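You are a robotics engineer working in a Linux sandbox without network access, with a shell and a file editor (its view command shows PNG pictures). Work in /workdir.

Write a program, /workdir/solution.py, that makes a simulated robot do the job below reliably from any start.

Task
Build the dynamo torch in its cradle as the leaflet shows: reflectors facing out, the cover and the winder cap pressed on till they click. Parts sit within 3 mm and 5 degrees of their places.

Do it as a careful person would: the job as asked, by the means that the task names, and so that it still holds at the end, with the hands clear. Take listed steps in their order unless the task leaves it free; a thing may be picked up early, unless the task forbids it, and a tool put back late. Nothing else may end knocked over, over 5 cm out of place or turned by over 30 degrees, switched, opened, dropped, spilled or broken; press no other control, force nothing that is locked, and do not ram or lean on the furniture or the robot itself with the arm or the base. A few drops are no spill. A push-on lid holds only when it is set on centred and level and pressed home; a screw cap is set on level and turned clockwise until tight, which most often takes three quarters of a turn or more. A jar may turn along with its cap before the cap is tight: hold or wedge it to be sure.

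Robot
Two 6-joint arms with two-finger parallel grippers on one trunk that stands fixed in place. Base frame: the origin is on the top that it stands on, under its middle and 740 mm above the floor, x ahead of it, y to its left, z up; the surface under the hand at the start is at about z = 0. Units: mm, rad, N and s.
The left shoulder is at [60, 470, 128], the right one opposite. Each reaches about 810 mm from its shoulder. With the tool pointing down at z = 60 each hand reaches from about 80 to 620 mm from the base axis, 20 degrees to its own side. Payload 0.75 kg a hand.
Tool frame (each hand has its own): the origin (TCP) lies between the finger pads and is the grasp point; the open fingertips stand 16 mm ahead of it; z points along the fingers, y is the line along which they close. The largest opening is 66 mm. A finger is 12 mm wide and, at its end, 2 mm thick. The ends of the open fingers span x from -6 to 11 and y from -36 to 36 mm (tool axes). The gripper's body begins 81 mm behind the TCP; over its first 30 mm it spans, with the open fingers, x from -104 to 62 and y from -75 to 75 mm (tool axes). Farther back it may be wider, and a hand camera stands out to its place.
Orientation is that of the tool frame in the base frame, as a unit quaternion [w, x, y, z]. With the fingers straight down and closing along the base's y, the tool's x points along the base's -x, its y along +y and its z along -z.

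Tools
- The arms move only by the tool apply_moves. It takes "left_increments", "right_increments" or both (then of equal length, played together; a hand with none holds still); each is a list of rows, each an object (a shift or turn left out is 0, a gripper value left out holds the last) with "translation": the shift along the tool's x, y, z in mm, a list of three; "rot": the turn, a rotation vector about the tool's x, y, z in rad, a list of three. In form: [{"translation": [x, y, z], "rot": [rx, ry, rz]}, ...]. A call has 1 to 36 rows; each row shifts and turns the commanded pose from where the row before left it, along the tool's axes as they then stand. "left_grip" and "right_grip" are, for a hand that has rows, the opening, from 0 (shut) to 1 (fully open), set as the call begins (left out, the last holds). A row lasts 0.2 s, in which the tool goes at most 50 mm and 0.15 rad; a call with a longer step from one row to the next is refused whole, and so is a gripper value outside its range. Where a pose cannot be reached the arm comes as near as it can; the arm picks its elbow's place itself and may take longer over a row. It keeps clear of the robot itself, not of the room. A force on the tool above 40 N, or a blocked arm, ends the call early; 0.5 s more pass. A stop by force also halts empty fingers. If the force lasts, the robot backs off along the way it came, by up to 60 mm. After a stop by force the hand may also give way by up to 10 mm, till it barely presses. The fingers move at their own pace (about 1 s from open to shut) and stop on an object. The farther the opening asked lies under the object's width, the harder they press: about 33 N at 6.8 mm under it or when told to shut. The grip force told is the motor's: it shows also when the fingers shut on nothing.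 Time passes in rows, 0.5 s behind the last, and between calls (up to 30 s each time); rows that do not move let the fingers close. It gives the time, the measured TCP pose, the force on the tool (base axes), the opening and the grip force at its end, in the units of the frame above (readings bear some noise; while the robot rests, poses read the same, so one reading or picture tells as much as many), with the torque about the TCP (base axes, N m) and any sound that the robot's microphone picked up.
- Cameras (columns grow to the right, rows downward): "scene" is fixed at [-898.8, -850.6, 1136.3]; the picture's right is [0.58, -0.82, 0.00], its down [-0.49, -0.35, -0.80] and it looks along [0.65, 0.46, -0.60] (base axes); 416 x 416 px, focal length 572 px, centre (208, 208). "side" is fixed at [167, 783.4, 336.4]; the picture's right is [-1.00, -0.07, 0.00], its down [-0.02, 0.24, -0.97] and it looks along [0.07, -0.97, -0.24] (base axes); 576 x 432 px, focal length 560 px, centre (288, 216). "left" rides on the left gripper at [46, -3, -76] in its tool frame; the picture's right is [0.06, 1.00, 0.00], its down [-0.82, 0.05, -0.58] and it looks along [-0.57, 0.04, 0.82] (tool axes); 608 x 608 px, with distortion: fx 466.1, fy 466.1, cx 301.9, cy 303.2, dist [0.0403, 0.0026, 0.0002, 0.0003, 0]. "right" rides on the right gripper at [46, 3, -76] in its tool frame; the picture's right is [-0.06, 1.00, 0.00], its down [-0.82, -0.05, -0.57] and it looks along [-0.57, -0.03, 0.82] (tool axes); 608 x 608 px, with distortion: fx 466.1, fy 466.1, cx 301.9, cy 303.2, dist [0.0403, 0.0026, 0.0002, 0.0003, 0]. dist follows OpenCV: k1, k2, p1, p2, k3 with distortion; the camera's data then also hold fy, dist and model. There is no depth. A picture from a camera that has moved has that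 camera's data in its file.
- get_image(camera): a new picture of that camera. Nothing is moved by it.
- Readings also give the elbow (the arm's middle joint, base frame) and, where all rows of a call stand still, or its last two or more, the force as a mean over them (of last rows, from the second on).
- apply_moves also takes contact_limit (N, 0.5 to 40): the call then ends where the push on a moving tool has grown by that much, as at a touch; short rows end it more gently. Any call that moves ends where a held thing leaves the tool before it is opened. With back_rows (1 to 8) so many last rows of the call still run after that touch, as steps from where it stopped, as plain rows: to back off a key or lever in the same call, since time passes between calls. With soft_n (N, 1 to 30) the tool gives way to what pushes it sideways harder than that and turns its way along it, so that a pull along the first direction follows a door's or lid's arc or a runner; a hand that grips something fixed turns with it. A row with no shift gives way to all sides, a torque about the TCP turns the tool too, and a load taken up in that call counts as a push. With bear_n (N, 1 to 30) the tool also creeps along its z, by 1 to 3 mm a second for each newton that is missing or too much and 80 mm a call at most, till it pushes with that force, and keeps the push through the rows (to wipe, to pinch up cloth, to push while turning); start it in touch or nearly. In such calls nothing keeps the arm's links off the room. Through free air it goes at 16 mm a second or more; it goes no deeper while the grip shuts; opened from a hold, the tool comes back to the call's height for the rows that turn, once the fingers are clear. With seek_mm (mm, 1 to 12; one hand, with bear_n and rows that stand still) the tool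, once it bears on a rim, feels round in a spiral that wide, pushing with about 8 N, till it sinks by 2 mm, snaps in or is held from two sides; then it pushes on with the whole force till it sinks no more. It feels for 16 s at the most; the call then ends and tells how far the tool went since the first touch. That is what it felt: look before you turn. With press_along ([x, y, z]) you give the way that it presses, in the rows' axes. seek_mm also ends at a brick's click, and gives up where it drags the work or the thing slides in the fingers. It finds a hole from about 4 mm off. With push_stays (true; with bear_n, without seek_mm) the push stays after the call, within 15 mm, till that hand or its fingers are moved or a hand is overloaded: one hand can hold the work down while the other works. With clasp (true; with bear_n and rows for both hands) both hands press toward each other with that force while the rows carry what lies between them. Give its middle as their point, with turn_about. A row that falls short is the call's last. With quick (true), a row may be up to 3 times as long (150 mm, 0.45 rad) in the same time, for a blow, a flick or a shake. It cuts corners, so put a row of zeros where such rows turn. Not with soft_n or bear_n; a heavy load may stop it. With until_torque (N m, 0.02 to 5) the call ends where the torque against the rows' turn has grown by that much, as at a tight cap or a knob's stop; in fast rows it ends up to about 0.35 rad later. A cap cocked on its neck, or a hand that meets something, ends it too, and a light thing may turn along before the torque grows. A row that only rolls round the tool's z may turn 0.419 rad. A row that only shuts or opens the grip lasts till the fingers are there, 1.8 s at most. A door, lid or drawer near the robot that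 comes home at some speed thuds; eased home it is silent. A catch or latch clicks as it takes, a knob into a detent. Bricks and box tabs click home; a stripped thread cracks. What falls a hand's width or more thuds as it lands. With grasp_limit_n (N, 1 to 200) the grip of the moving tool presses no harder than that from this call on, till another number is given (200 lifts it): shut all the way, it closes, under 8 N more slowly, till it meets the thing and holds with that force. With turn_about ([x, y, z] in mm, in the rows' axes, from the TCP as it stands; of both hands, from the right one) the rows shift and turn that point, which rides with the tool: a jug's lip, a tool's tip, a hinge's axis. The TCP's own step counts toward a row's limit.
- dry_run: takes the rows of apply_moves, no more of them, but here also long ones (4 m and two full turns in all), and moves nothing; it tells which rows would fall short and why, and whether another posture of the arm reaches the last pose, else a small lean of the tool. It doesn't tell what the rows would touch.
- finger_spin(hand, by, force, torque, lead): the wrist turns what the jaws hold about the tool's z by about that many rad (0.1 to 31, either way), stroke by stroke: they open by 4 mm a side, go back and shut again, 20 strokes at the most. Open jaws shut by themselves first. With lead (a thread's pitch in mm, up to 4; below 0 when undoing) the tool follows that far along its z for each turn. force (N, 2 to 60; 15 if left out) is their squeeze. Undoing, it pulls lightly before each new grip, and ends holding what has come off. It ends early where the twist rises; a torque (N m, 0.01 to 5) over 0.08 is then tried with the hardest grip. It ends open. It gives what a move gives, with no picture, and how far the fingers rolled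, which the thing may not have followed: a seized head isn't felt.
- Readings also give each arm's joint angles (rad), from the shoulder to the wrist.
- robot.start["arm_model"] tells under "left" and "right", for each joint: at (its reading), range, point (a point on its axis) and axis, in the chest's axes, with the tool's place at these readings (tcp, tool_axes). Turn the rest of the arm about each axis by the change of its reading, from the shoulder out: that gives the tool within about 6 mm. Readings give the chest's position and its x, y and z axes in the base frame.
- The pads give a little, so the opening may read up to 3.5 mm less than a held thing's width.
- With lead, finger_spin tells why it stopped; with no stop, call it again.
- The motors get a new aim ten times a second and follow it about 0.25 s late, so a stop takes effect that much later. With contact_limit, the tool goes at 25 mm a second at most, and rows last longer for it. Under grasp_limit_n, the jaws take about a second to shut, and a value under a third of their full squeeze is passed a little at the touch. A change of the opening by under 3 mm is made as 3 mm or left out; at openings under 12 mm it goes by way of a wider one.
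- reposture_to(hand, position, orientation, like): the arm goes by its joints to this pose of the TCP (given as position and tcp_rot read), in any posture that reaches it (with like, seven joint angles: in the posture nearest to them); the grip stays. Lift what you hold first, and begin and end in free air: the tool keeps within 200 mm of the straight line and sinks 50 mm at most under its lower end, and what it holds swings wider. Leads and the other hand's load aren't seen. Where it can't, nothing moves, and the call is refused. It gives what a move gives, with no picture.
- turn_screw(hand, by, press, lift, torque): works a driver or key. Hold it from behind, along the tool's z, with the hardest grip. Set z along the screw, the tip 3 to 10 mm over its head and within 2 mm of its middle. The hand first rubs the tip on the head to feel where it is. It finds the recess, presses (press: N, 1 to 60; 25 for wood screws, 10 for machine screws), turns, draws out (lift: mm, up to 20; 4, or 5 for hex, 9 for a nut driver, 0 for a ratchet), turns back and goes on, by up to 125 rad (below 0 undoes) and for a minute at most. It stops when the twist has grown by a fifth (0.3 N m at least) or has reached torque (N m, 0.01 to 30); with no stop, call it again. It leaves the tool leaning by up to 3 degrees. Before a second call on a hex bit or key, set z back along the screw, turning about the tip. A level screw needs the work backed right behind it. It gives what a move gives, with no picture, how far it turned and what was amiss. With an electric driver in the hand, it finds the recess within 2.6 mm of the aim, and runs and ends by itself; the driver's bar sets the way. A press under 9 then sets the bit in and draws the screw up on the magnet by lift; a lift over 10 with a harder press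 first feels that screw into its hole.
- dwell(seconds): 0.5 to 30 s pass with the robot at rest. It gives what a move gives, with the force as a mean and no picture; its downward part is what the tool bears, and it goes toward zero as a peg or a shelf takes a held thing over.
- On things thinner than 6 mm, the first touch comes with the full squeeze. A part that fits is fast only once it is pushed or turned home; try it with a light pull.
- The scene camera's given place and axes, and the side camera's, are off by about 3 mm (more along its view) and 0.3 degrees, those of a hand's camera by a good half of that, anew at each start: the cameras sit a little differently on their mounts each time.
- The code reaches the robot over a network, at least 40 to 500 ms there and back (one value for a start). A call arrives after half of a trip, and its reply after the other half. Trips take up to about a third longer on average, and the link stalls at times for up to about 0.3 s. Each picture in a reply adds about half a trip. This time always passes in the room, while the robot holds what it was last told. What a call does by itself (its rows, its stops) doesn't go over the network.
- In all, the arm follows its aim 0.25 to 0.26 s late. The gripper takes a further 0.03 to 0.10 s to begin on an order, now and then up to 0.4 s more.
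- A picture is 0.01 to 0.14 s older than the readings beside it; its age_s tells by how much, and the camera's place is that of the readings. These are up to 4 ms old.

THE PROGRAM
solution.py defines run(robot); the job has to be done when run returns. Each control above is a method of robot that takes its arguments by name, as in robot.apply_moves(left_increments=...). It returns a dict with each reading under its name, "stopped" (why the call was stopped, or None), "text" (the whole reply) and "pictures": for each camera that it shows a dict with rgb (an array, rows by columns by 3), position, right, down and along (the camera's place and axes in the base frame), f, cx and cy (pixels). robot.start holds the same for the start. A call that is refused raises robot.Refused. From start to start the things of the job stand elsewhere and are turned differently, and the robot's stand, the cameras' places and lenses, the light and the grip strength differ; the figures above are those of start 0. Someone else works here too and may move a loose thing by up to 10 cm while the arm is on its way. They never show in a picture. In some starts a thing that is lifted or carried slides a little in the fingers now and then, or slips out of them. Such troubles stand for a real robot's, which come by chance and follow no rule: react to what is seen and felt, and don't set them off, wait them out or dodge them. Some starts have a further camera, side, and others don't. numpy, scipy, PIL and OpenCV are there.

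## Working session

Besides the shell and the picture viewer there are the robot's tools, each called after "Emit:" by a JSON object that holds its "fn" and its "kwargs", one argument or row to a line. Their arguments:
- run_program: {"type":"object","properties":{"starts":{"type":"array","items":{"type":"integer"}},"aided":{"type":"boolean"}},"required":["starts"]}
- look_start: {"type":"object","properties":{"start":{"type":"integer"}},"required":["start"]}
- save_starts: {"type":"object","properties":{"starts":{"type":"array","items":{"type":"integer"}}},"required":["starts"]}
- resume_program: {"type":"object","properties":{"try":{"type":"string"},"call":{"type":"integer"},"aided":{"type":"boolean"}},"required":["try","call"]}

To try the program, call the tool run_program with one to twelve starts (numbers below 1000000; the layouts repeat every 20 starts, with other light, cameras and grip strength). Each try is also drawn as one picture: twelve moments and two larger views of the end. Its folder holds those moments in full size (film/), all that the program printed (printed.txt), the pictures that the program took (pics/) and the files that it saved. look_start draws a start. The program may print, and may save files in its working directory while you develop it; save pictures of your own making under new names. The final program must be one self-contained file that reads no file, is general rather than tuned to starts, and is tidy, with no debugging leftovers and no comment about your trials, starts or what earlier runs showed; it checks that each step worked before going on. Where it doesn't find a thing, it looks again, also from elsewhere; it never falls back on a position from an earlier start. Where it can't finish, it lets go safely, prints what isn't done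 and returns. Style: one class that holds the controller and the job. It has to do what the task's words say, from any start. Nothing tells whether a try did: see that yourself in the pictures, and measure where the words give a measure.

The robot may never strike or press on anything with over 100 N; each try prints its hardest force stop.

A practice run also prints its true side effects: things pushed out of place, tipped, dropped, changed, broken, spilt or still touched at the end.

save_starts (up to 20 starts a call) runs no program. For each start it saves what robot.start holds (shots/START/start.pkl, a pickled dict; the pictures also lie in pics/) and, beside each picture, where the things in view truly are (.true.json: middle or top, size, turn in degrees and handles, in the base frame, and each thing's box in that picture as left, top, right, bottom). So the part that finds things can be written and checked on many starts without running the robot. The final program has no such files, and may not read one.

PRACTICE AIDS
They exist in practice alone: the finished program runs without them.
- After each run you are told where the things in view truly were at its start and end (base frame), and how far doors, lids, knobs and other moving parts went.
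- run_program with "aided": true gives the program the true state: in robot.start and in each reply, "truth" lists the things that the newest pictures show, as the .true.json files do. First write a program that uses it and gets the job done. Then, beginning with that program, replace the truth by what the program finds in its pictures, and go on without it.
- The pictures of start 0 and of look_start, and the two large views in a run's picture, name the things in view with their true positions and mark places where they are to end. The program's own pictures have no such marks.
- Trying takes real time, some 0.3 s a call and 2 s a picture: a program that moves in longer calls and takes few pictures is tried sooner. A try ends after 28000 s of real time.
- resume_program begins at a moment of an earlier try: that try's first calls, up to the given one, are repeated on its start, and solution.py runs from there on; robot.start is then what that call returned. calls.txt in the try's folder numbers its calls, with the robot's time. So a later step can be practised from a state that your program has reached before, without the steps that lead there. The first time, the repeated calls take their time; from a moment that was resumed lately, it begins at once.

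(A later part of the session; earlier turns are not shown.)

```bash
cd /workdir && ls -la . src dev && cat build.py && cat src/0_const.py src/1_geometry.py src/2_solids.py
```

```text
.:
total 80
drwxr-xr-x  8 agent agent  4096 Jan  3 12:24 .
drwxr-xr-x 22 root  root   4096 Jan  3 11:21 ..
-rw-r--r--  1 agent agent   414 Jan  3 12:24 build.py
drwxr-xr-x  2 agent agent  4096 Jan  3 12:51 dev
-rw-r--r--  1 agent agent   461 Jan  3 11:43 layouts.py
drwxr-xr-x  2 agent agent  4096 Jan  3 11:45 pics
drwxr-xr-x 10 agent agent  4096 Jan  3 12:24 runs
drwxr-xr-x 22 agent agent  4096 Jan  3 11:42 shots
-rw-r--r--  1 agent agent 38617 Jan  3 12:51 solution.py
drwxr-xr-x  2 agent agent  4096 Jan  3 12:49 src
drwxr-xr-x  3 agent agent  4096 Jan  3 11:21 start0

dev:
total 243964
drwxr-xr-x 2 agent agent      4096 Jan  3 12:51 .
drwxr-xr-x 8 agent agent      4096 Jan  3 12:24 ..
-rw-r--r-- 1 agent agent      2190 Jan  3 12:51 D.pkl
-rw-r--r-- 1 agent agent      3962 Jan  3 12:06 T0.pkl
-rw-r--r-- 1 agent agent      5008 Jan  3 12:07 T1.pkl
-rw-r--r-- 1 agent agent      4995 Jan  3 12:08 T2.pkl
-rw-r--r-- 1 agent agent 249625757 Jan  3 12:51 V.pkl
-rw-r--r-- 1 agent agent      1027 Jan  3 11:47 a1.py
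-rw-r--r-- 1 agent agent       682 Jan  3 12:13 a2.py
-rw-r--r-- 1 agent agent       860 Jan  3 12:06 a3.py
-rw-r--r-- 1 agent agent      1176 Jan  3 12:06 a4.py
-rw-r--r-- 1 agent agent      1263 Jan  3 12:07 a5.py
-rw-r--r-- 1 agent agent      1444 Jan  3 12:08 a6.py
-rw-r--r-- 1 agent agent      2105 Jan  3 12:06 ba.py
-rw-r--r-- 1 agent agent      2935 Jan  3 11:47 base.py
-rw-r--r-- 1 agent agent      2711 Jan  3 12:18 f1.py
-rw-r--r-- 1 agent agent       585 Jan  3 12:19 f2.py
-rw-r--r-- 1 agent agent     11901 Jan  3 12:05 geo.py
-rw-r--r-- 1 agent agent       590 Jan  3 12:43 load.py
-rw-r--r-- 1 agent agent       373 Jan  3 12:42 m1.py
-rw-r--r-- 1 agent agent      1452 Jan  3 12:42 m2.py
-rw-r--r-- 1 agent agent       922 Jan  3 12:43 m3.py
-rw-r--r-- 1 agent agent      4628 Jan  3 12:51 models.py
-rw-r--r-- 1 agent agent       752 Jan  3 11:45 mont.py
-rw-r--r-- 1 agent agent      1404 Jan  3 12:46 p1.py
-rw-r--r-- 1 agent agent      2813 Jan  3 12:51 p2.py
-rw-r--r-- 1 agent agent      1176 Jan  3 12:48 p3.py
-rw-r--r-- 1 agent agent      1289 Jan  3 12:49 p4.py
-rw-r--r-- 1 agent agent      1454 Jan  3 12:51 p5.py
-rw-r--r-- 1 agent agent       866 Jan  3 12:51 p6.py
-rw-r--r-- 1 agent agent      2307 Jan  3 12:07 shellmodel.py
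-rw-r--r-- 1 agent agent     20717 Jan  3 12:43 sol006.py
-rw-r--r-- 1 agent agent       438 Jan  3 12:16 v1.py
-rw-r--r-- 1 agent agent      1148 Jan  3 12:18 v2.py
-rw-r--r-- 1 agent agent      1535 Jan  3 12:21 v3.py
-rw-r--r-- 1 agent agent       420 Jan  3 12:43 v4.py
-rw-r--r-- 1 agent agent       443 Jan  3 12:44 v5.py
-rw-r--r-- 1 agent agent       945 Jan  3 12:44 v6.py

src:
total 64
drwxr-xr-x 2 agent agent  4096 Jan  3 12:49 .
drwxr-xr-x 8 agent agent  4096 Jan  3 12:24 ..
-rw-r--r-- 1 agent agent  2050 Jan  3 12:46 0_const.py
-rw-r--r-- 1 agent agent  7571 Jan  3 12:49 1_geometry.py
-rw-r--r-- 1 agent agent  3838 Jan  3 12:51 2_solids.py
-rw-r--r-- 1 agent agent 14339 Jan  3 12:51 4_vision.py
-rw-r--r-- 1 agent agent  9246 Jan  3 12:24 5_motion.py
-rw-r--r-- 1 agent agent  1566 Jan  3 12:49 6_seeing.py
-rw-r--r-- 1 agent agent  1088 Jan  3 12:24 rec.py
-rw-r--r-- 1 agent agent  2346 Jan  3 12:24 x1.py
import sys,glob,os
os.chdir('/workdir/src')
g=open('1_geometry.py').read();c=open('0_const.py').read()
g=g.replace("DOWN = np.diag([-1.0, 1.0, -1.0])\n","DOWN = np.diag([-1.0, 1.0, -1.0])\n"+c)
out=g
for f in sorted(glob.glob('[2-9]_*.py')):
    s=open(f).read(); out+=('\n' if s.startswith('    ') else '\n\n')+s
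for f in sys.argv[1:]: out+='\n\n'+open(f+'.py').read()
open('/workdir/solution.py','w').write(out)
WRIST_REACH = 596.0                                           # shoulder to wrist, with the elbow still bent
JOINT_SAG = np.array([0, -12, -10, 0, 1, 0]) * 1e-3           # aim minus reading, from the arm's weight
JOINT_PLAY = np.array([5, 7, 8, 2, 2, 5]) * 1e-3              # the same from friction, either way
LEAFLET_HALF, LEAFLET_TOP, LEAFLET_SLOPE = 210.0, 265.0, 63 * DEG
FULL_OPENING = 66.0
TIPS = np.array([[1, 0, 0, 2.0], [0, 1, 0, 0], [0, 0, 1, 16.0], [0, 0, 0, 1]])
FINGER = ((-10.4, 0.1, -40), (-1.2, 0.1, 16), (7.2, 0.1, 16), (8.7, 2.2, 16), (15.5, 19.2, -20))    # x, thickness, z

# Colours against the table's, as logarithms: the ranges of red/green, blue/green and brightness, and their slack.
COLOURS = dict(
    table=((-0.02, 0.02), (-0.025, 0.025), (-0.5, 0.3), (0.015, 0.02, 0.25)),
    wood=((0.17, 0.38), (-0.45, -0.15), (-0.6, 0.5), (0.04, 0.05, 0.25)),
    red=((0.55, 1.25), (-0.3, 0.05), (-1.6, 0.0), (0.1, 0.08, 0.25)),
    groove=((0.55, 1.25), (-0.3, 0.05), (-1.9, -0.3), (0.1, 0.08, 0.25)),
    steel=((0.06, 0.2), (-0.08, 0.1), (-0.6, 0.7), (0.02, 0.04, 0.25)),
    black=((0.02, 0.14), (0.0, 0.14), (-1.7, -0.55), (0.04, 0.04, 0.12)),
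    white=((0.04, 0.1), (0.0, 0.09), (0.15, 0.6), (0.02, 0.03, 0.15)),
    green=((-1.0, -0.35), (-0.5, -0.1), (-0.9, 0.5), (0.1, 0.06, 0.25)),
    yellow=((0.15, 0.35), (-1.2, -0.55), (-0.4, 0.5), (0.04, 0.1, 0.25)),
    copper=((0.35, 0.8), (-0.6, -0.2), (-1.1, -0.1), (0.08, 0.08, 0.25)),
    brass=((0.22, 0.55), (-1.2, -0.45), (-0.9, 0.5), (0.05, 0.12, 0.25)),
    glass=((-0.1, -0.01), (0.08, 0.22), (-0.3, 0.3), (0.02, 0.02, 0.25)),
    hole=((0.03, 0.2), (-0.1, 0.08), (-1.5, -0.2), (0.04, 0.04, 0.25)))
GREY = 120.0
MATERIAL = {name: i for i, name in enumerate(COLOURS)}
COLOUR_RANGE = np.array([np.transpose(colour[:3]) for colour in COLOURS.values()])
COLOUR_SLACK = np.array([colour[3] for colour in COLOURS.values()])
RGB = GREY * np.exp(COLOUR_RANGE.mean(1) @ np.array([[1, 0, 0], [0, 0, 1], [1, 1, 1]]))
SHINY = np.isin(list(COLOURS), ('steel', 'brass', 'copper'))
"""Builds the dynamo torch in its cradle, with two soft arms and their hand cameras."""
from types import SimpleNamespace

import cv2
import numpy as np
from scipy.ndimage import gaussian_filter1d
from scipy.optimize import least_squares
from scipy.spatial import cKDTree
from scipy.spatial.transform import Rotation

DEG = np.pi / 180
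DOWN = np.diag([-1.0, 1.0, -1.0])


# ---------------------------------------------------------------- poses (4 x 4, mm and rad)

def rot(vector):
    return cv2.Rodrigues(np.asarray(vector, float).reshape(3, 1))[0]


def rotvec(R):
    return Rotation.from_matrix(R).as_rotvec()


def pose(place=(0, 0, 0), R=np.eye(3)):
    T = np.eye(4)
    T[:3, :3], T[:3, 3] = R, place
    return T


def upright(x, y, z, yaw=0.0):
    return pose((x, y, z), rot((0, 0, yaw)))


def yaw_of(T):
    return np.arctan2(T[1, 0], T[0, 0])


def tilt_of(T):
    return np.arccos(min(1.0, abs(T[2, 2])))


def inv(T):
    return pose(-T[:3, :3].T @ T[:3, 3], T[:3, :3].T)


def apply(T, points):
    return np.asarray(points, float) @ T[:3, :3].T + T[:3, 3]


def twist(six):
    return pose(six[:3], rot(six[3:]))


def untwist(T):
    return np.r_[T[:3, 3], rotvec(T[:3, :3])]


def raised(T, height):
    return pose((0, 0, height)) @ T


def unit(v):
    return v / np.maximum(np.linalg.norm(v, axis=-1, keepdims=True), 1e-12)


def wrap(angle, period=2 * np.pi):
    return (angle + period / 2) % period - period / 2


# ---------------------------------------------------------------- arms

def skew(v):
    return np.array([[0, -v[2], v[1]], [v[2], 0, -v[0]], [-v[1], v[0], 0]])


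def read_tool(reading, hand):
    w, x, y, z = reading[hand + '_tcp_rot']
    return pose(reading[hand + '_position'], Rotation.from_quat([x, y, z, w]).as_matrix())


def read_camera(picture):
    axes = np.array([picture['right'], picture['down'], picture['along']], float).T
    return pose(picture['position'], Rotation.from_matrix(axes).as_matrix())


def make_arm(start, hand):
    """The arm's chain of joints, and what is learnt about it while it works."""
    model = start['arm_model'][hand]
    real = [i for i, (low, high) in enumerate(model['range']) if high > low]
    chest = pose(start['chest position'], Rotation.from_matrix(np.array(start['chest axes']).T).as_matrix())
    points = apply(chest, np.array(model['point'])[real])
    axes = unit(np.array(model['axis'])[real] @ chest[:3, :3].T)
    screws = np.zeros((6, 4, 4))
    for screw, point, axis in zip(screws, points, axes):
        screw[:3, :3], screw[:3, 3] = skew(axis), np.cross(point, axis)
    tool = chest @ pose(model['tcp'], Rotation.from_matrix(np.array(model['tool_axes']).T).as_matrix())
    given_mount = inv(read_tool(start, hand)) @ read_camera(start['pictures'][hand])
    return SimpleNamespace(
        hand=hand, real=real, zero=np.array(model['at'])[real], limits=np.array(model['range'])[real],
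        points=points, axes=axes, screws=screws, tool=tool, given_mount=given_mount, mount=given_mount,
        finger_mount=given_mount, tint=np.zeros(2), offset=np.zeros(6), sag=JOINT_SAG.copy(), heading=np.zeros(6),
        read=None, aim=None, opening=0.0, load=None, sightings=[])


def forward(arm, q):
    """The tool's pose, and the joints' points and axes, for one posture or many."""
    q = np.asarray(q, float)
    T, points, axes = np.eye(4), [], []
    for j, screw in enumerate(arm.screws):
        angle = (q[..., j] - arm.zero[j])[..., None, None]
        T = T @ (np.eye(4) + np.sin(angle) * screw + (1 - np.cos(angle)) * (screw @ screw))
        points.append(T[..., :3, :3] @ arm.points[j] + T[..., :3, 3])
        axes.append(T[..., :3, :3] @ arm.axes[j])
    return T @ arm.tool, np.stack(points, -2), np.stack(axes, -2)


def converge(arm, goal, q):
    """The posture near q that puts the tool at goal, or None."""
    q = np.array(q, float)
    for _ in range(25):
        T, points, axes = forward(arm, q)
        error = np.r_[goal[:3, 3] - T[:3, 3], rotvec(goal[:3, :3] @ T[:3, :3].T)]
        step = np.linalg.lstsq(np.c_[np.cross(axes, T[:3, 3] - points), axes].T, error, rcond=None)[0]
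        q += step * min(1.0, 0.5 / max(np.abs(step).max(), 1e-9))
        if np.abs(step).max() < 1e-5:
            return q
    return None


def posture(arm, goal):
    """The elbow-up posture that puts the tool at goal, well inside the arm's reach and ranges, or None."""
    wrist = apply(goal @ inv(arm.tool), arm.points[4]) - arm.points[1]
    if np.linalg.norm(wrist) > WRIST_REACH:
        return None
    was = arm.points[4] - arm.points[1]
    waist = arm.zero[0] + arm.axes[0, 2] * (np.arctan2(wrist[1], wrist[0]) - np.arctan2(was[1], was[0]))
    q = np.array([wrap(waist), 0.2, 1.4, 0.0, 1.5, 0.0])
    q[5] = -wrap(yaw_of(inv(forward(arm, q)[0]) @ goal))
    q = converge(arm, goal, q)
    if q is None:
        return None
    q[5] = wrap(q[5])
    inside = np.all((q > arm.limits[:, 0] + 0.08) & (q < arm.limits[:, 1] - 0.08))
    return q if inside and abs(q[3]) < 1.2 and q[4] > 0.3 else None


def hand_points(opening):
    """Points on the outside of the fingers, their rail, the cameras and the wrist (tool axes)."""
    points = []
    for side in (-1, 1):
        for z, thick, x0, x1 in ((16, 3, -6, 9), (6, 7, -6, 11), (-6, 13, -6, 13), (-20, 20, -8, 17),
                                 (-40, 29, -12, 22), (-65, 40, -16, 28)):
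            points += [(x, side * (opening / 2 + t), z) for x in (x0, x1) for t in (0, thick)]
        for z in (-81, -112):
            points += [(x, side * y, z) for x in (-30, 0, 30) for y in (25, 50, 75)]
        points += [(62, side * 22, z) for z in (-70, -112)]
        points += [(x, side * 24, z) for x in (-104, -80, -55) for z in (-81, -135)]
        points += [(x, side * 38, z) for x in (-38, 0, 38) for z in (-145, -175, -205, -235)]
    return np.array(points, float)


def body_points(arm, q, opening):
    """Points that stand for the hand and the arm, for each of the postures q."""
    T, joints, _ = forward(arm, np.atleast_2d(q))
    hand = hand_points(opening) @ T[:, :3, :3].transpose(0, 2, 1) + T[:, None, :3, 3]
    share = np.linspace(0, 1, 9)[None, :, None]
    links = [joints[:, a, None] * (1 - share) + joints[:, b, None] * share for a, b in ((1, 2), (2, 4))]
    return hand, np.concatenate(links, 1)


# ---------------------------------------------------------------- distances to what stands about

def box_distance(points, low, high):
    beyond = np.maximum(low - points, points - high)
    return np.linalg.norm(np.maximum(beyond, 0), axis=-1) + np.minimum(beyond.max(-1), 0)


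def drum_distance(points, radius, top, x=0.0):
    beyond = np.stack([np.hypot(points[..., 0] - x, points[..., 1]) - radius, points[..., 2] - top], -1)
    return np.linalg.norm(np.maximum(beyond, 0), axis=-1) + np.minimum(beyond.max(-1), 0)


def trunk_distance(points):
    """The trunk: a stepped foot at the origin, and a tube that leans back from it."""
    foot = [drum_distance(points, radius, top) for radius, top in ((51, 48), (42, 78), (30, 108))]
    along, rest = unit(np.array([-0.31, 0.0, 1.0])), points - (0, 0, 100)
    tube = np.linalg.norm(rest - np.maximum(rest @ along, 0)[..., None] * along, axis=-1) - 20
    return np.min(foot + [tube], axis=0)


def leaflet_distance(points):
    """The leaflet on its stand, in its own axes: x along its foot, y back from it."""
    face = points[..., 2] * np.cos(LEAFLET_SLOPE) - points[..., 1] * np.sin(LEAFLET_SLOPE)
    return np.maximum(face, box_distance(points, (-LEAFLET_HALF, 0, 0), (LEAFLET_HALF, 195, LEAFLET_TOP)))
# ---------------------------------------------------------------- solids

def prism(outline, z0, z1, material, bevel=0.0, smooth=False, frame=np.eye(4), toothed=False):
    """A convex solid over an anticlockwise outline: its faces, and its edges with the two faces at each."""
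    a = np.c_[outline, np.zeros(len(outline))]
    b = np.roll(a, -1, 0)
    up = np.tile([0.0, 0.0, 1.0], (len(a), 1))
    out = unit(np.cross(b - a, up))
    low, high = a + z0 * up, a + z1 * up
    normals = np.r_[out, up[:1], -up[:1]] @ frame[:3, :3].T
    levels = (normals * apply(frame, np.r_[low, high[:1], low[:1]])).sum(1)
    rims = [(high, high + b - a, out, up, False)]
    if z1 - z0 > 0.5:
        rims += [(low, low + b - a, out, -up, False), (low, high, out, np.roll(out, 1, 0), smooth)]
    edges = [(apply(frame, p), apply(frame, q), n @ frame[:3, :3].T, m @ frame[:3, :3].T, 0.0 if soft else bevel, soft, toothed)
             for rim in rims for p, q, n, m in zip(*rim[:4]) for soft in rim[4:]]
    corners = apply(frame, np.r_[low, high])
    return SimpleNamespace(normals=normals, levels=levels, edges=edges, corners=corners, material=MATERIAL[material],
                           middle=corners.mean(0), radius=np.linalg.norm(corners - corners.mean(0), axis=1).max())


def block(x0, x1, y0, y1, z0, z1, material, bevel=0.0):
    (x0, x1), (y0, y1) = sorted((x0, x1)), sorted((y0, y1))
    return prism([(x0, y0), (x1, y0), (x1, y1), (x0, y1)], z0, z1, material, bevel)


def drum(x, radius, z0, z1, material, bevel=0.0, frame=np.eye(4), toothed=False):
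    n = 16 if radius < 5 else 32 if radius < 14 else 48
    angles = np.arange(n) * 2 * np.pi / n
    outline = radius / np.cos(np.pi / n) * np.c_[np.cos(angles), np.sin(angles)] + (x, 0)
    return prism(outline, z0, z1, material, bevel, True, frame, toothed)


def make_part(name, solids, key, spacing=1.3, **facts):
    """A thing's model, with points along its edges."""
    rows = []
    for p, q, n, m, bevel, soft, toothed in (edge for solid in solids for edge in solid.edges):
        length = np.linalg.norm(q - p)
        count, inset = max(1, int(length / spacing)), min(bevel / length, 0.25)
        for share in inset + (1 - 2 * inset) * (np.arange(count) + 0.5) / count:
            rows.append(np.r_[p + share * (q - p), (q - p) / length, n, m, bevel, soft, toothed])
    corners = np.concatenate([solid.corners for solid in solids])
    low, high = corners.min(0), corners.max(0)
    return SimpleNamespace(name=name, solids=solids, edges=np.array(rows), key=MATERIAL[key], low=low, high=high,
                           middle=(low + high) / 2, radius=np.linalg.norm(corners - (low + high) / 2, axis=1).max(), **facts)


def cast(bodies, directions):
    """What the camera's rays meet among bodies (part, pose in the camera's axes): distance, material, normal, body."""
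    depth, material = np.full(len(directions), np.inf), np.zeros(len(directions), int)
    normal, which = np.zeros((len(directions), 3)), np.full(len(directions), -1)
    for index, (part, T) in enumerate(bodies):
        origin, D = inv(T)[:3, 3], directions @ T[:3, :3]
        for solid in part.solids:
            to = solid.middle - origin
            near = np.flatnonzero((D @ to) ** 2 > to @ to - solid.radius ** 2)
            slope = D[near] @ solid.normals.T
            t = (solid.levels - solid.normals @ origin) / np.where(slope == 0, 1e-12, slope)
            enter = np.where(slope < 0, t, -np.inf)
            first = enter.max(1)
            hit = (first > 0) & (first < np.where(slope >= 0, t, np.inf).min(1)) & (first < depth[near])
            near = near[hit]
            depth[near], material[near], which[near] = first[hit], solid.material, index
            normal[near] = solid.normals[enter[hit].argmax(1)] @ T[:3, :3].T
    return depth, material, normal, which
```

```bash
cd /workdir && cat src/4_vision.py
```

```text
# ---------------------------------------------------------------- pictures

def project(view, points):
    """Pixels of points given in the camera's axes."""
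    z = np.maximum(points[..., 2], 1.0)
    x, y = points[..., 0] / z, points[..., 1] / z
    k1, k2, p1, p2, k3 = view.dist
    r2 = np.minimum(x * x + y * y, 4.0)
    gain = 1 + r2 * (k1 + r2 * (k2 + r2 * k3))
    u = x * gain + 2 * p1 * x * y + p2 * (r2 + 2 * x * x)
    v = y * gain + p1 * (r2 + 2 * y * y) + 2 * p2 * x * y
    return np.stack([view.lens[0, 0] * u + view.lens[0, 2], view.lens[1, 1] * v + view.lens[1, 2]], -1)


def rays(view, pixels):
    flat = cv2.undistortPoints(np.asarray(pixels, float).reshape(-1, 1, 2), view.lens, view.dist).reshape(-1, 2)
    return unit(np.c_[flat, np.ones(len(flat))])


def sample(image, pixels):
    """The image's values at these pixels; zero outside it."""
    pixels = np.asarray(pixels, np.float32)
    return cv2.remap(image, pixels[..., 0], pixels[..., 1], cv2.INTER_LINEAR)


def make_view(picture, arm):
    lens = np.array([[picture['f'], 0, picture['cx']], [0, picture.get('fy', picture['f']), picture['cy']], [0, 0, 1.0]])
    read = converge(arm, read_camera(picture) @ inv(arm.given_mount), arm.read)
    return SimpleNamespace(arm=arm, rgb=picture['rgb'], lens=lens, f=picture['f'], read=read, opening=arm.opening,
                           dist=np.array(picture.get('dist', np.zeros(5)), float))


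def camera_of(view):
    return forward(view.arm, view.read + view.arm.offset)[0] @ view.arm.mount


def finger_outline(side, opening):
    """A finger's corners as its camera sees them (tool axes): back edge, tip, front edge."""
    return np.array([(x, side * (opening / 2 + thick), z) for x, thick, z in FINGER])


def unhidden(view):
    """1 where the fingers leave the picture free."""
    to_camera = inv(view.arm.mount)
    left, right = (project(view, apply(to_camera, finger_outline(side, view.opening))) for side in (-1, 1))
    free = np.ones(view.rgb.shape[:2], np.uint8)
    for outline, border in ((left, -2000), (right, 2600)):
        back, front = (outline[i] + 8 * (outline[i] - outline[j]) for i, j in ((0, 1), (-1, -2)))
        cv2.fillPoly(free, [np.round(np.r_[[back], outline, [front, (border, 2000)]]).astype(np.int32)], 0)
        cv2.fillPoly(free, [np.round([outline[1] + (0, 25), back, (border, 2000), (border, outline[1, 1] + 25)]).astype(np.int32)], 0)
    return cv2.erode(free, np.ones((9, 9), np.uint8)).astype(np.float32)


def log_colours(rgb):
    """Red over green, blue over green and brightness, as logarithms."""
    logs = np.log(cv2.GaussianBlur(rgb.astype(np.float32), (0, 0), 0.9) + 6)
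    return np.dstack([logs[..., 0] - logs[..., 1], logs[..., 2] - logs[..., 1], logs[..., 1]])


def table_tint(views):
    """The commonest tint in these pictures, which is the table's."""
    colours = np.concatenate([log_colours(view.rgb)[:300:4, ::4].reshape(-1, 3) for view in views])
    tints = colours[colours[:, 2] > np.log(60), :2]
    tint = np.median(tints, 0)
    for width in (0.1, 0.05, 0.03, 0.03):
        tint = tints[np.abs(tints - tint).max(1) < width].mean(0)
    return tint


def develop(view):
    """Adds the picture with the table made a plain grey, its colours, and the part that the fingers leave free."""
    colours, free = log_colours(view.rgb) - np.float32((*view.arm.tint, 0)), unhidden(view)
    table = (np.abs(colours[..., :2]).max(2) < 0.04) & (free > 0) & (colours[..., 2] > np.log(50))
    level = np.percentile(colours[..., 2][table], 60) if table.sum() > 3000 else np.log(130)
    colours[..., 2] -= level
    gains = GREY / np.exp(level + np.array([view.arm.tint[0], 0, view.arm.tint[1]]))
    return SimpleNamespace(**vars(view), image=((view.rgb + 6.0) * gains).astype(np.float32), colours=colours, free=free)


def looks_like(colours, material):
    """From 0 to 1: how well each colour suits the material."""
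    low, high = COLOUR_RANGE[material]
    beyond = np.maximum(np.maximum(low - colours, colours - high), 0) / COLOUR_SLACK[material]
    return np.exp(-0.5 * (beyond ** 2).sum(-1)).astype(np.float32)


# ---------------------------------------------------------------- finding a part by its colours

def match(view, part, guesses, reach):
    """Shifts the part's look in each pose (camera axes) up to reach mm over the picture and keeps the best one."""
    middle = np.mean([apply(T, part.middle) for T in guesses], 0)
    scale = view.f * np.linalg.norm(middle) / middle[2] ** 2
    cell = max(1.0, part.radius * scale / 26)
    centre = project(view, middle)
    spread = max(np.linalg.norm(apply(T, part.middle) - middle) for T in guesses)
    half, play = int((part.radius + spread) * scale / cell * 1.1) + 8, int(reach * scale / cell) + 1
    steps = np.arange(-half - play, half + play + 1) * cell
    pixels = centre + np.stack(np.meshgrid(steps, steps), -1)
    free = sample(view.free, pixels)
    colours = sample(view.colours, pixels)
    suits = {m: looks_like(colours, m) for m in {solid.material for solid in part.solids} | {0}}
    plain = 1 - np.max([suits[m] for m in suits if m], axis=0) * (1 - suits[0])
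    directions = rays(view, pixels[play:-play, play:-play])
    best = None
    for T in guesses:
        _, material, _, which = cast([(part, T)], directions)
        material, inside = material.reshape(2 * half + 1, -1), which.reshape(2 * half + 1, -1) == 0
        if not inside.any():
            continue
        near, far = (cv2.dilate(inside.astype(np.float32), np.ones((n, n))) for n in (3, 13))
        ring = far - near
        masks = {m: (inside & (material == m)).astype(np.float32) for m in np.unique(material[inside])}
        total = sum(np.sqrt(mask.sum()) for mask in masks.values())
        layers = [(suits[m], mask / np.sqrt(mask.sum()) / total) for m, mask in masks.items()] + [(plain, ring / ring.sum() / 2)]
        score = sum(cv2.matchTemplate(np.float32((suit - 0.4) * free), np.float32(mask), cv2.TM_CCORR) for suit, mask in layers)
        row, column = np.unravel_index(score.argmax(), score.shape)
        if best is None or score[row, column] > best.score:
            window = np.s_[row:row + 2 * half + 1, column:column + 2 * half + 1]
            seen = sum((mask * free[window]).sum() for _, mask in layers[:-1])
            a, b = rays(view, [centre, centre + cell * (np.array([column, row]) - play)])
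            best = SimpleNamespace(
                score=score[row, column], pose=pose(R=rot(np.cross(a, b))) @ T, seen=seen,
                suits=sum((suit[window] * mask * free[window]).sum() for suit, mask in layers[:-1]) / max(seen, 1e-6),
                on_table=(suits[0][window] * ring * free[window]).sum() / max((ring * free[window]).sum(), 1e-6))
    return best


# ---------------------------------------------------------------- measuring a part by its edges

def visible_edges(view, part, T, others=()):
    """The edge points that should show, with the change of colour to be expected across each."""
    edges = part.edges
    eye = unit(edges[:, :3] - inv(T)[:3, 3])
    tangent, one, two, bevel = edges[:, 3:6], edges[:, 6:9], edges[:, 9:12], edges[:, 12:13]
    facing = [(eye * face).sum(1) < 0 for face in (one, two)]
    rim = facing[0] != facing[1]
    across = np.cross(eye, tangent)
    steep = np.linalg.norm(across, axis=1) > 0.3
    across = unit(across) * np.where((across * (one + two)).sum(1) < 0, -1, 1)[:, None]
    points = edges[:, :3] + bevel * (np.where(rim[:, None], across, unit(one + two)) - one - two)
    pixels = project(view, apply(T, points))
    free = sample(view.free, pixels[:, None] + 4 * np.array([(1, 1), (-1, -1)])).min(1) > 0.99
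    index = np.flatnonzero(free & steep & (rim | (facing[0] & (edges[:, 13] == 0))))
    at, normal = apply(T, edges[index, :3]), across[index] @ T[:3, :3].T
    probes = unit(np.concatenate([unit(at) + side / view.f * normal for side in (-0.03, -1.3, 1.3)]))
    depth, material, surface, _ = (x.reshape(3, len(index), *x.shape[1:]) for x in cast([(part, T), *others], probes))
    shade = np.where(np.isfinite(depth), 0.62 + 0.38 * np.clip(surface @ T[:3, 2], 0, 1), 1.0)
    gap = np.minimum(depth[2], 1e4) - np.minimum(depth[1], 1e4)
    shade[2] *= np.where((material[1] == material[2]) & (gap > 2.5), 0.8, 1.0)
    inner, outer = (RGB[material[i]] * shade[i, :, None] for i in (1, 2))
    keep = (depth[0] > np.linalg.norm(at, axis=1) - 0.3) & (np.linalg.norm(outer - inner, axis=1) > 10)
    keep &= depth[1] > np.linalg.norm(at, axis=1) - 8
    mean = unit(unit(inner) + unit(outer))
    brighter = ((outer - inner) * mean).sum(1, keepdims=True)
    tint = outer - inner - brighter * mean
    tinted = np.linalg.norm(tint, axis=1) > 7
    shiny = SHINY[material[1]] | SHINY[material[2]]
    plain = np.abs(brighter[:, 0]) > 5 * np.linalg.norm(tint, axis=1)
    change = np.where(shiny[:, None], tint, np.where(plain[:, None], outer - inner, tint + 0.1 * brighter * mean))
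    return SimpleNamespace(index=index[keep], points=points[index][keep], across=across[index][keep], change=unit(change)[keep],
                           tinted=tinted[keep], shiny=shiny[keep], toothed=edges[index[keep], 14] > 0)


def image_normals(view, T, points, across):
    at, normal = apply(T, points), across @ T[:3, :3].T
    pixels = project(view, at)
    along = unit(project(view, at + 0.1 * np.cross(normal, unit(at))) - pixels)
    out = np.c_[-along[:, 1], along[:, 0]]
    return pixels, out * np.sign(((project(view, at + 0.1 * normal) - pixels) * out).sum(1))[:, None]


def find_edges(image, pixels, normals, change, reach, shiny=False):
    """For each pixel, how far along its normal the colour changes in the way expected, and how strongly.

    Beside shiny metal a change of brightness counts either way."""
    sigma = max(0.8, reach / 10)
    steps = np.arange(-reach - 3 * sigma - 1, reach + 3 * sigma + 1.01, 0.5)
    line = pixels[:, None] + steps[None, :, None] * normals[:, None]
    along = np.c_[-normals[:, 1], normals[:, 0]][:, None]
    profile = np.mean([sample(image, line + shift * along) for shift in (-1.5, 0, 1.5)], axis=0)
    rise = gaussian_filter1d(profile, 2 * sigma, axis=1, order=1) * 5 * sigma
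    slope = np.einsum('nsc,nc->ns', rise, change) + np.reshape(shiny, (-1, 1)) * np.abs(rise.mean(2)) * 0.6
    a, b, c = slope[:, :-2], slope[:, 1:-1], slope[:, 2:]
    steps = steps[1:-1]
    peaks = np.where((b >= a) & (b > c) & (b > 3.5) & (np.abs(steps) <= reach), b, 0)
    at = np.arange(len(pixels)), (peaks * np.exp(-0.5 * (steps / reach) ** 2)).argmax(1)
    return steps[at[1]] + 0.25 * (a[at] - c[at]) / np.minimum(a[at] - 2 * b[at] + c[at], -1e-3) * (peaks[at] > 0), peaks[at]


def edge_jacobian(view, T, points, normals):
    """How far each point moves along its normal in the picture, for a twist of the body about its origin."""
    at = apply(T, points)
    pixels = project(view, at)
    shift = np.stack([((project(view, at + 0.01 * T[:3, k]) - pixels) * normals).sum(1) * 100 for k in range(3)], 1)
    return np.c_[shift, np.cross(points, shift)]


def meet_edges(view, T, edges, reach):
    """Looks for these edges in the picture; a gear's teeth are blurred into one rim for it."""
    pixels, normals = image_normals(view, T, edges.points, edges.across)
    offset, strength = find_edges(view.image, pixels, normals, edges.change, reach, edges.shiny)
    if edges.toothed.any():
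        blurred = cv2.GaussianBlur(view.image, (0, 0), 0.6 * view.f / T[2, 3])
        rim = find_edges(blurred, pixels, normals, edges.change, reach, edges.shiny)
        offset, strength = np.where(edges.toothed, rim, (offset, strength))
    return pixels + offset[:, None] * normals, normals, strength


def refine(view, part, T, doubt, others=(), reaches=(7, 4, 2.5), prior=None):
    """Fits the pose T (camera axes) to the picture's edges. doubt: how far the prior may be off, in mm and rad."""
    prior = T if prior is None else prior
    stiffness = np.diag(1 / np.asarray(doubt, float) ** 2)
    for reach in reaches:
        edges = visible_edges(view, part, T, others)
        if len(edges.points) < 12:
            return None
        found, normals, strength = meet_edges(view, T, edges, reach)
        trust = np.minimum(1, strength / 12) * np.where(edges.tinted, 1.0, 0.5)
        J = edge_jacobian(view, T, edges.points, normals)
        for step in range(6):
            error = ((found - project(view, apply(T, edges.points))) * normals).sum(1)
            scale = max(0.7, reach * 0.55 ** (step + 1))
            weight = trust / (1 + (error / scale) ** 2) ** 2 / max(scale, 1.0) ** 2
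            information = J.T @ (J * weight[:, None])
            T = T @ twist(np.linalg.solve(information + stiffness, J.T @ (weight * error) + stiffness @ untwist(inv(T) @ prior)))
    error = ((found - project(view, apply(T, edges.points))) * normals).sum(1)
    good = (strength > 0) & (np.abs(error) < 1.2)
    return SimpleNamespace(pose=T, fit=good.mean(), count=good.sum(), information=information, edges=edges, good=good)


def measure_mount(views):
    """Where the camera sits on its hand, from the outline of the fingers in its pictures."""
    mount = views[0].arm.mount
    share = np.linspace(0.1, 0.9, 12)[:, None]
    for reach in (20, 10, 5, 3):
        rows, offsets = [], []
        for view in views:
            for side in (-1, 1):
                outline = finger_outline(side, view.opening)
                points = np.concatenate([outline[i] + share * (outline[i + 1] - outline[i]) for i in (0, 1, 3)])
                along = np.repeat(np.diff(outline, axis=0)[[0, 1, 3]], len(share), 0)
                pixels, normals = image_normals(view, inv(mount), points, side * unit(np.cross(along, points - mount[:3, 3])))
                offset, strength = find_edges(view.image, pixels, normals, np.full(points.shape, 3 ** -0.5), reach)
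                good = (strength > 25) & np.all((pixels > 25) & (pixels < len(view.image) - 25), axis=1)
                rows.append(edge_jacobian(view, inv(mount), points, normals)[good, :3])
                offsets.append(offset[good])
        J, offsets = np.concatenate(rows), np.concatenate(offsets)
        shift = least_squares(lambda x: np.r_[J @ x - offsets, x / 2], np.zeros(3), loss='cauchy', f_scale=reach / 5).x
        mount = pose(-shift) @ mount
    return mount
```

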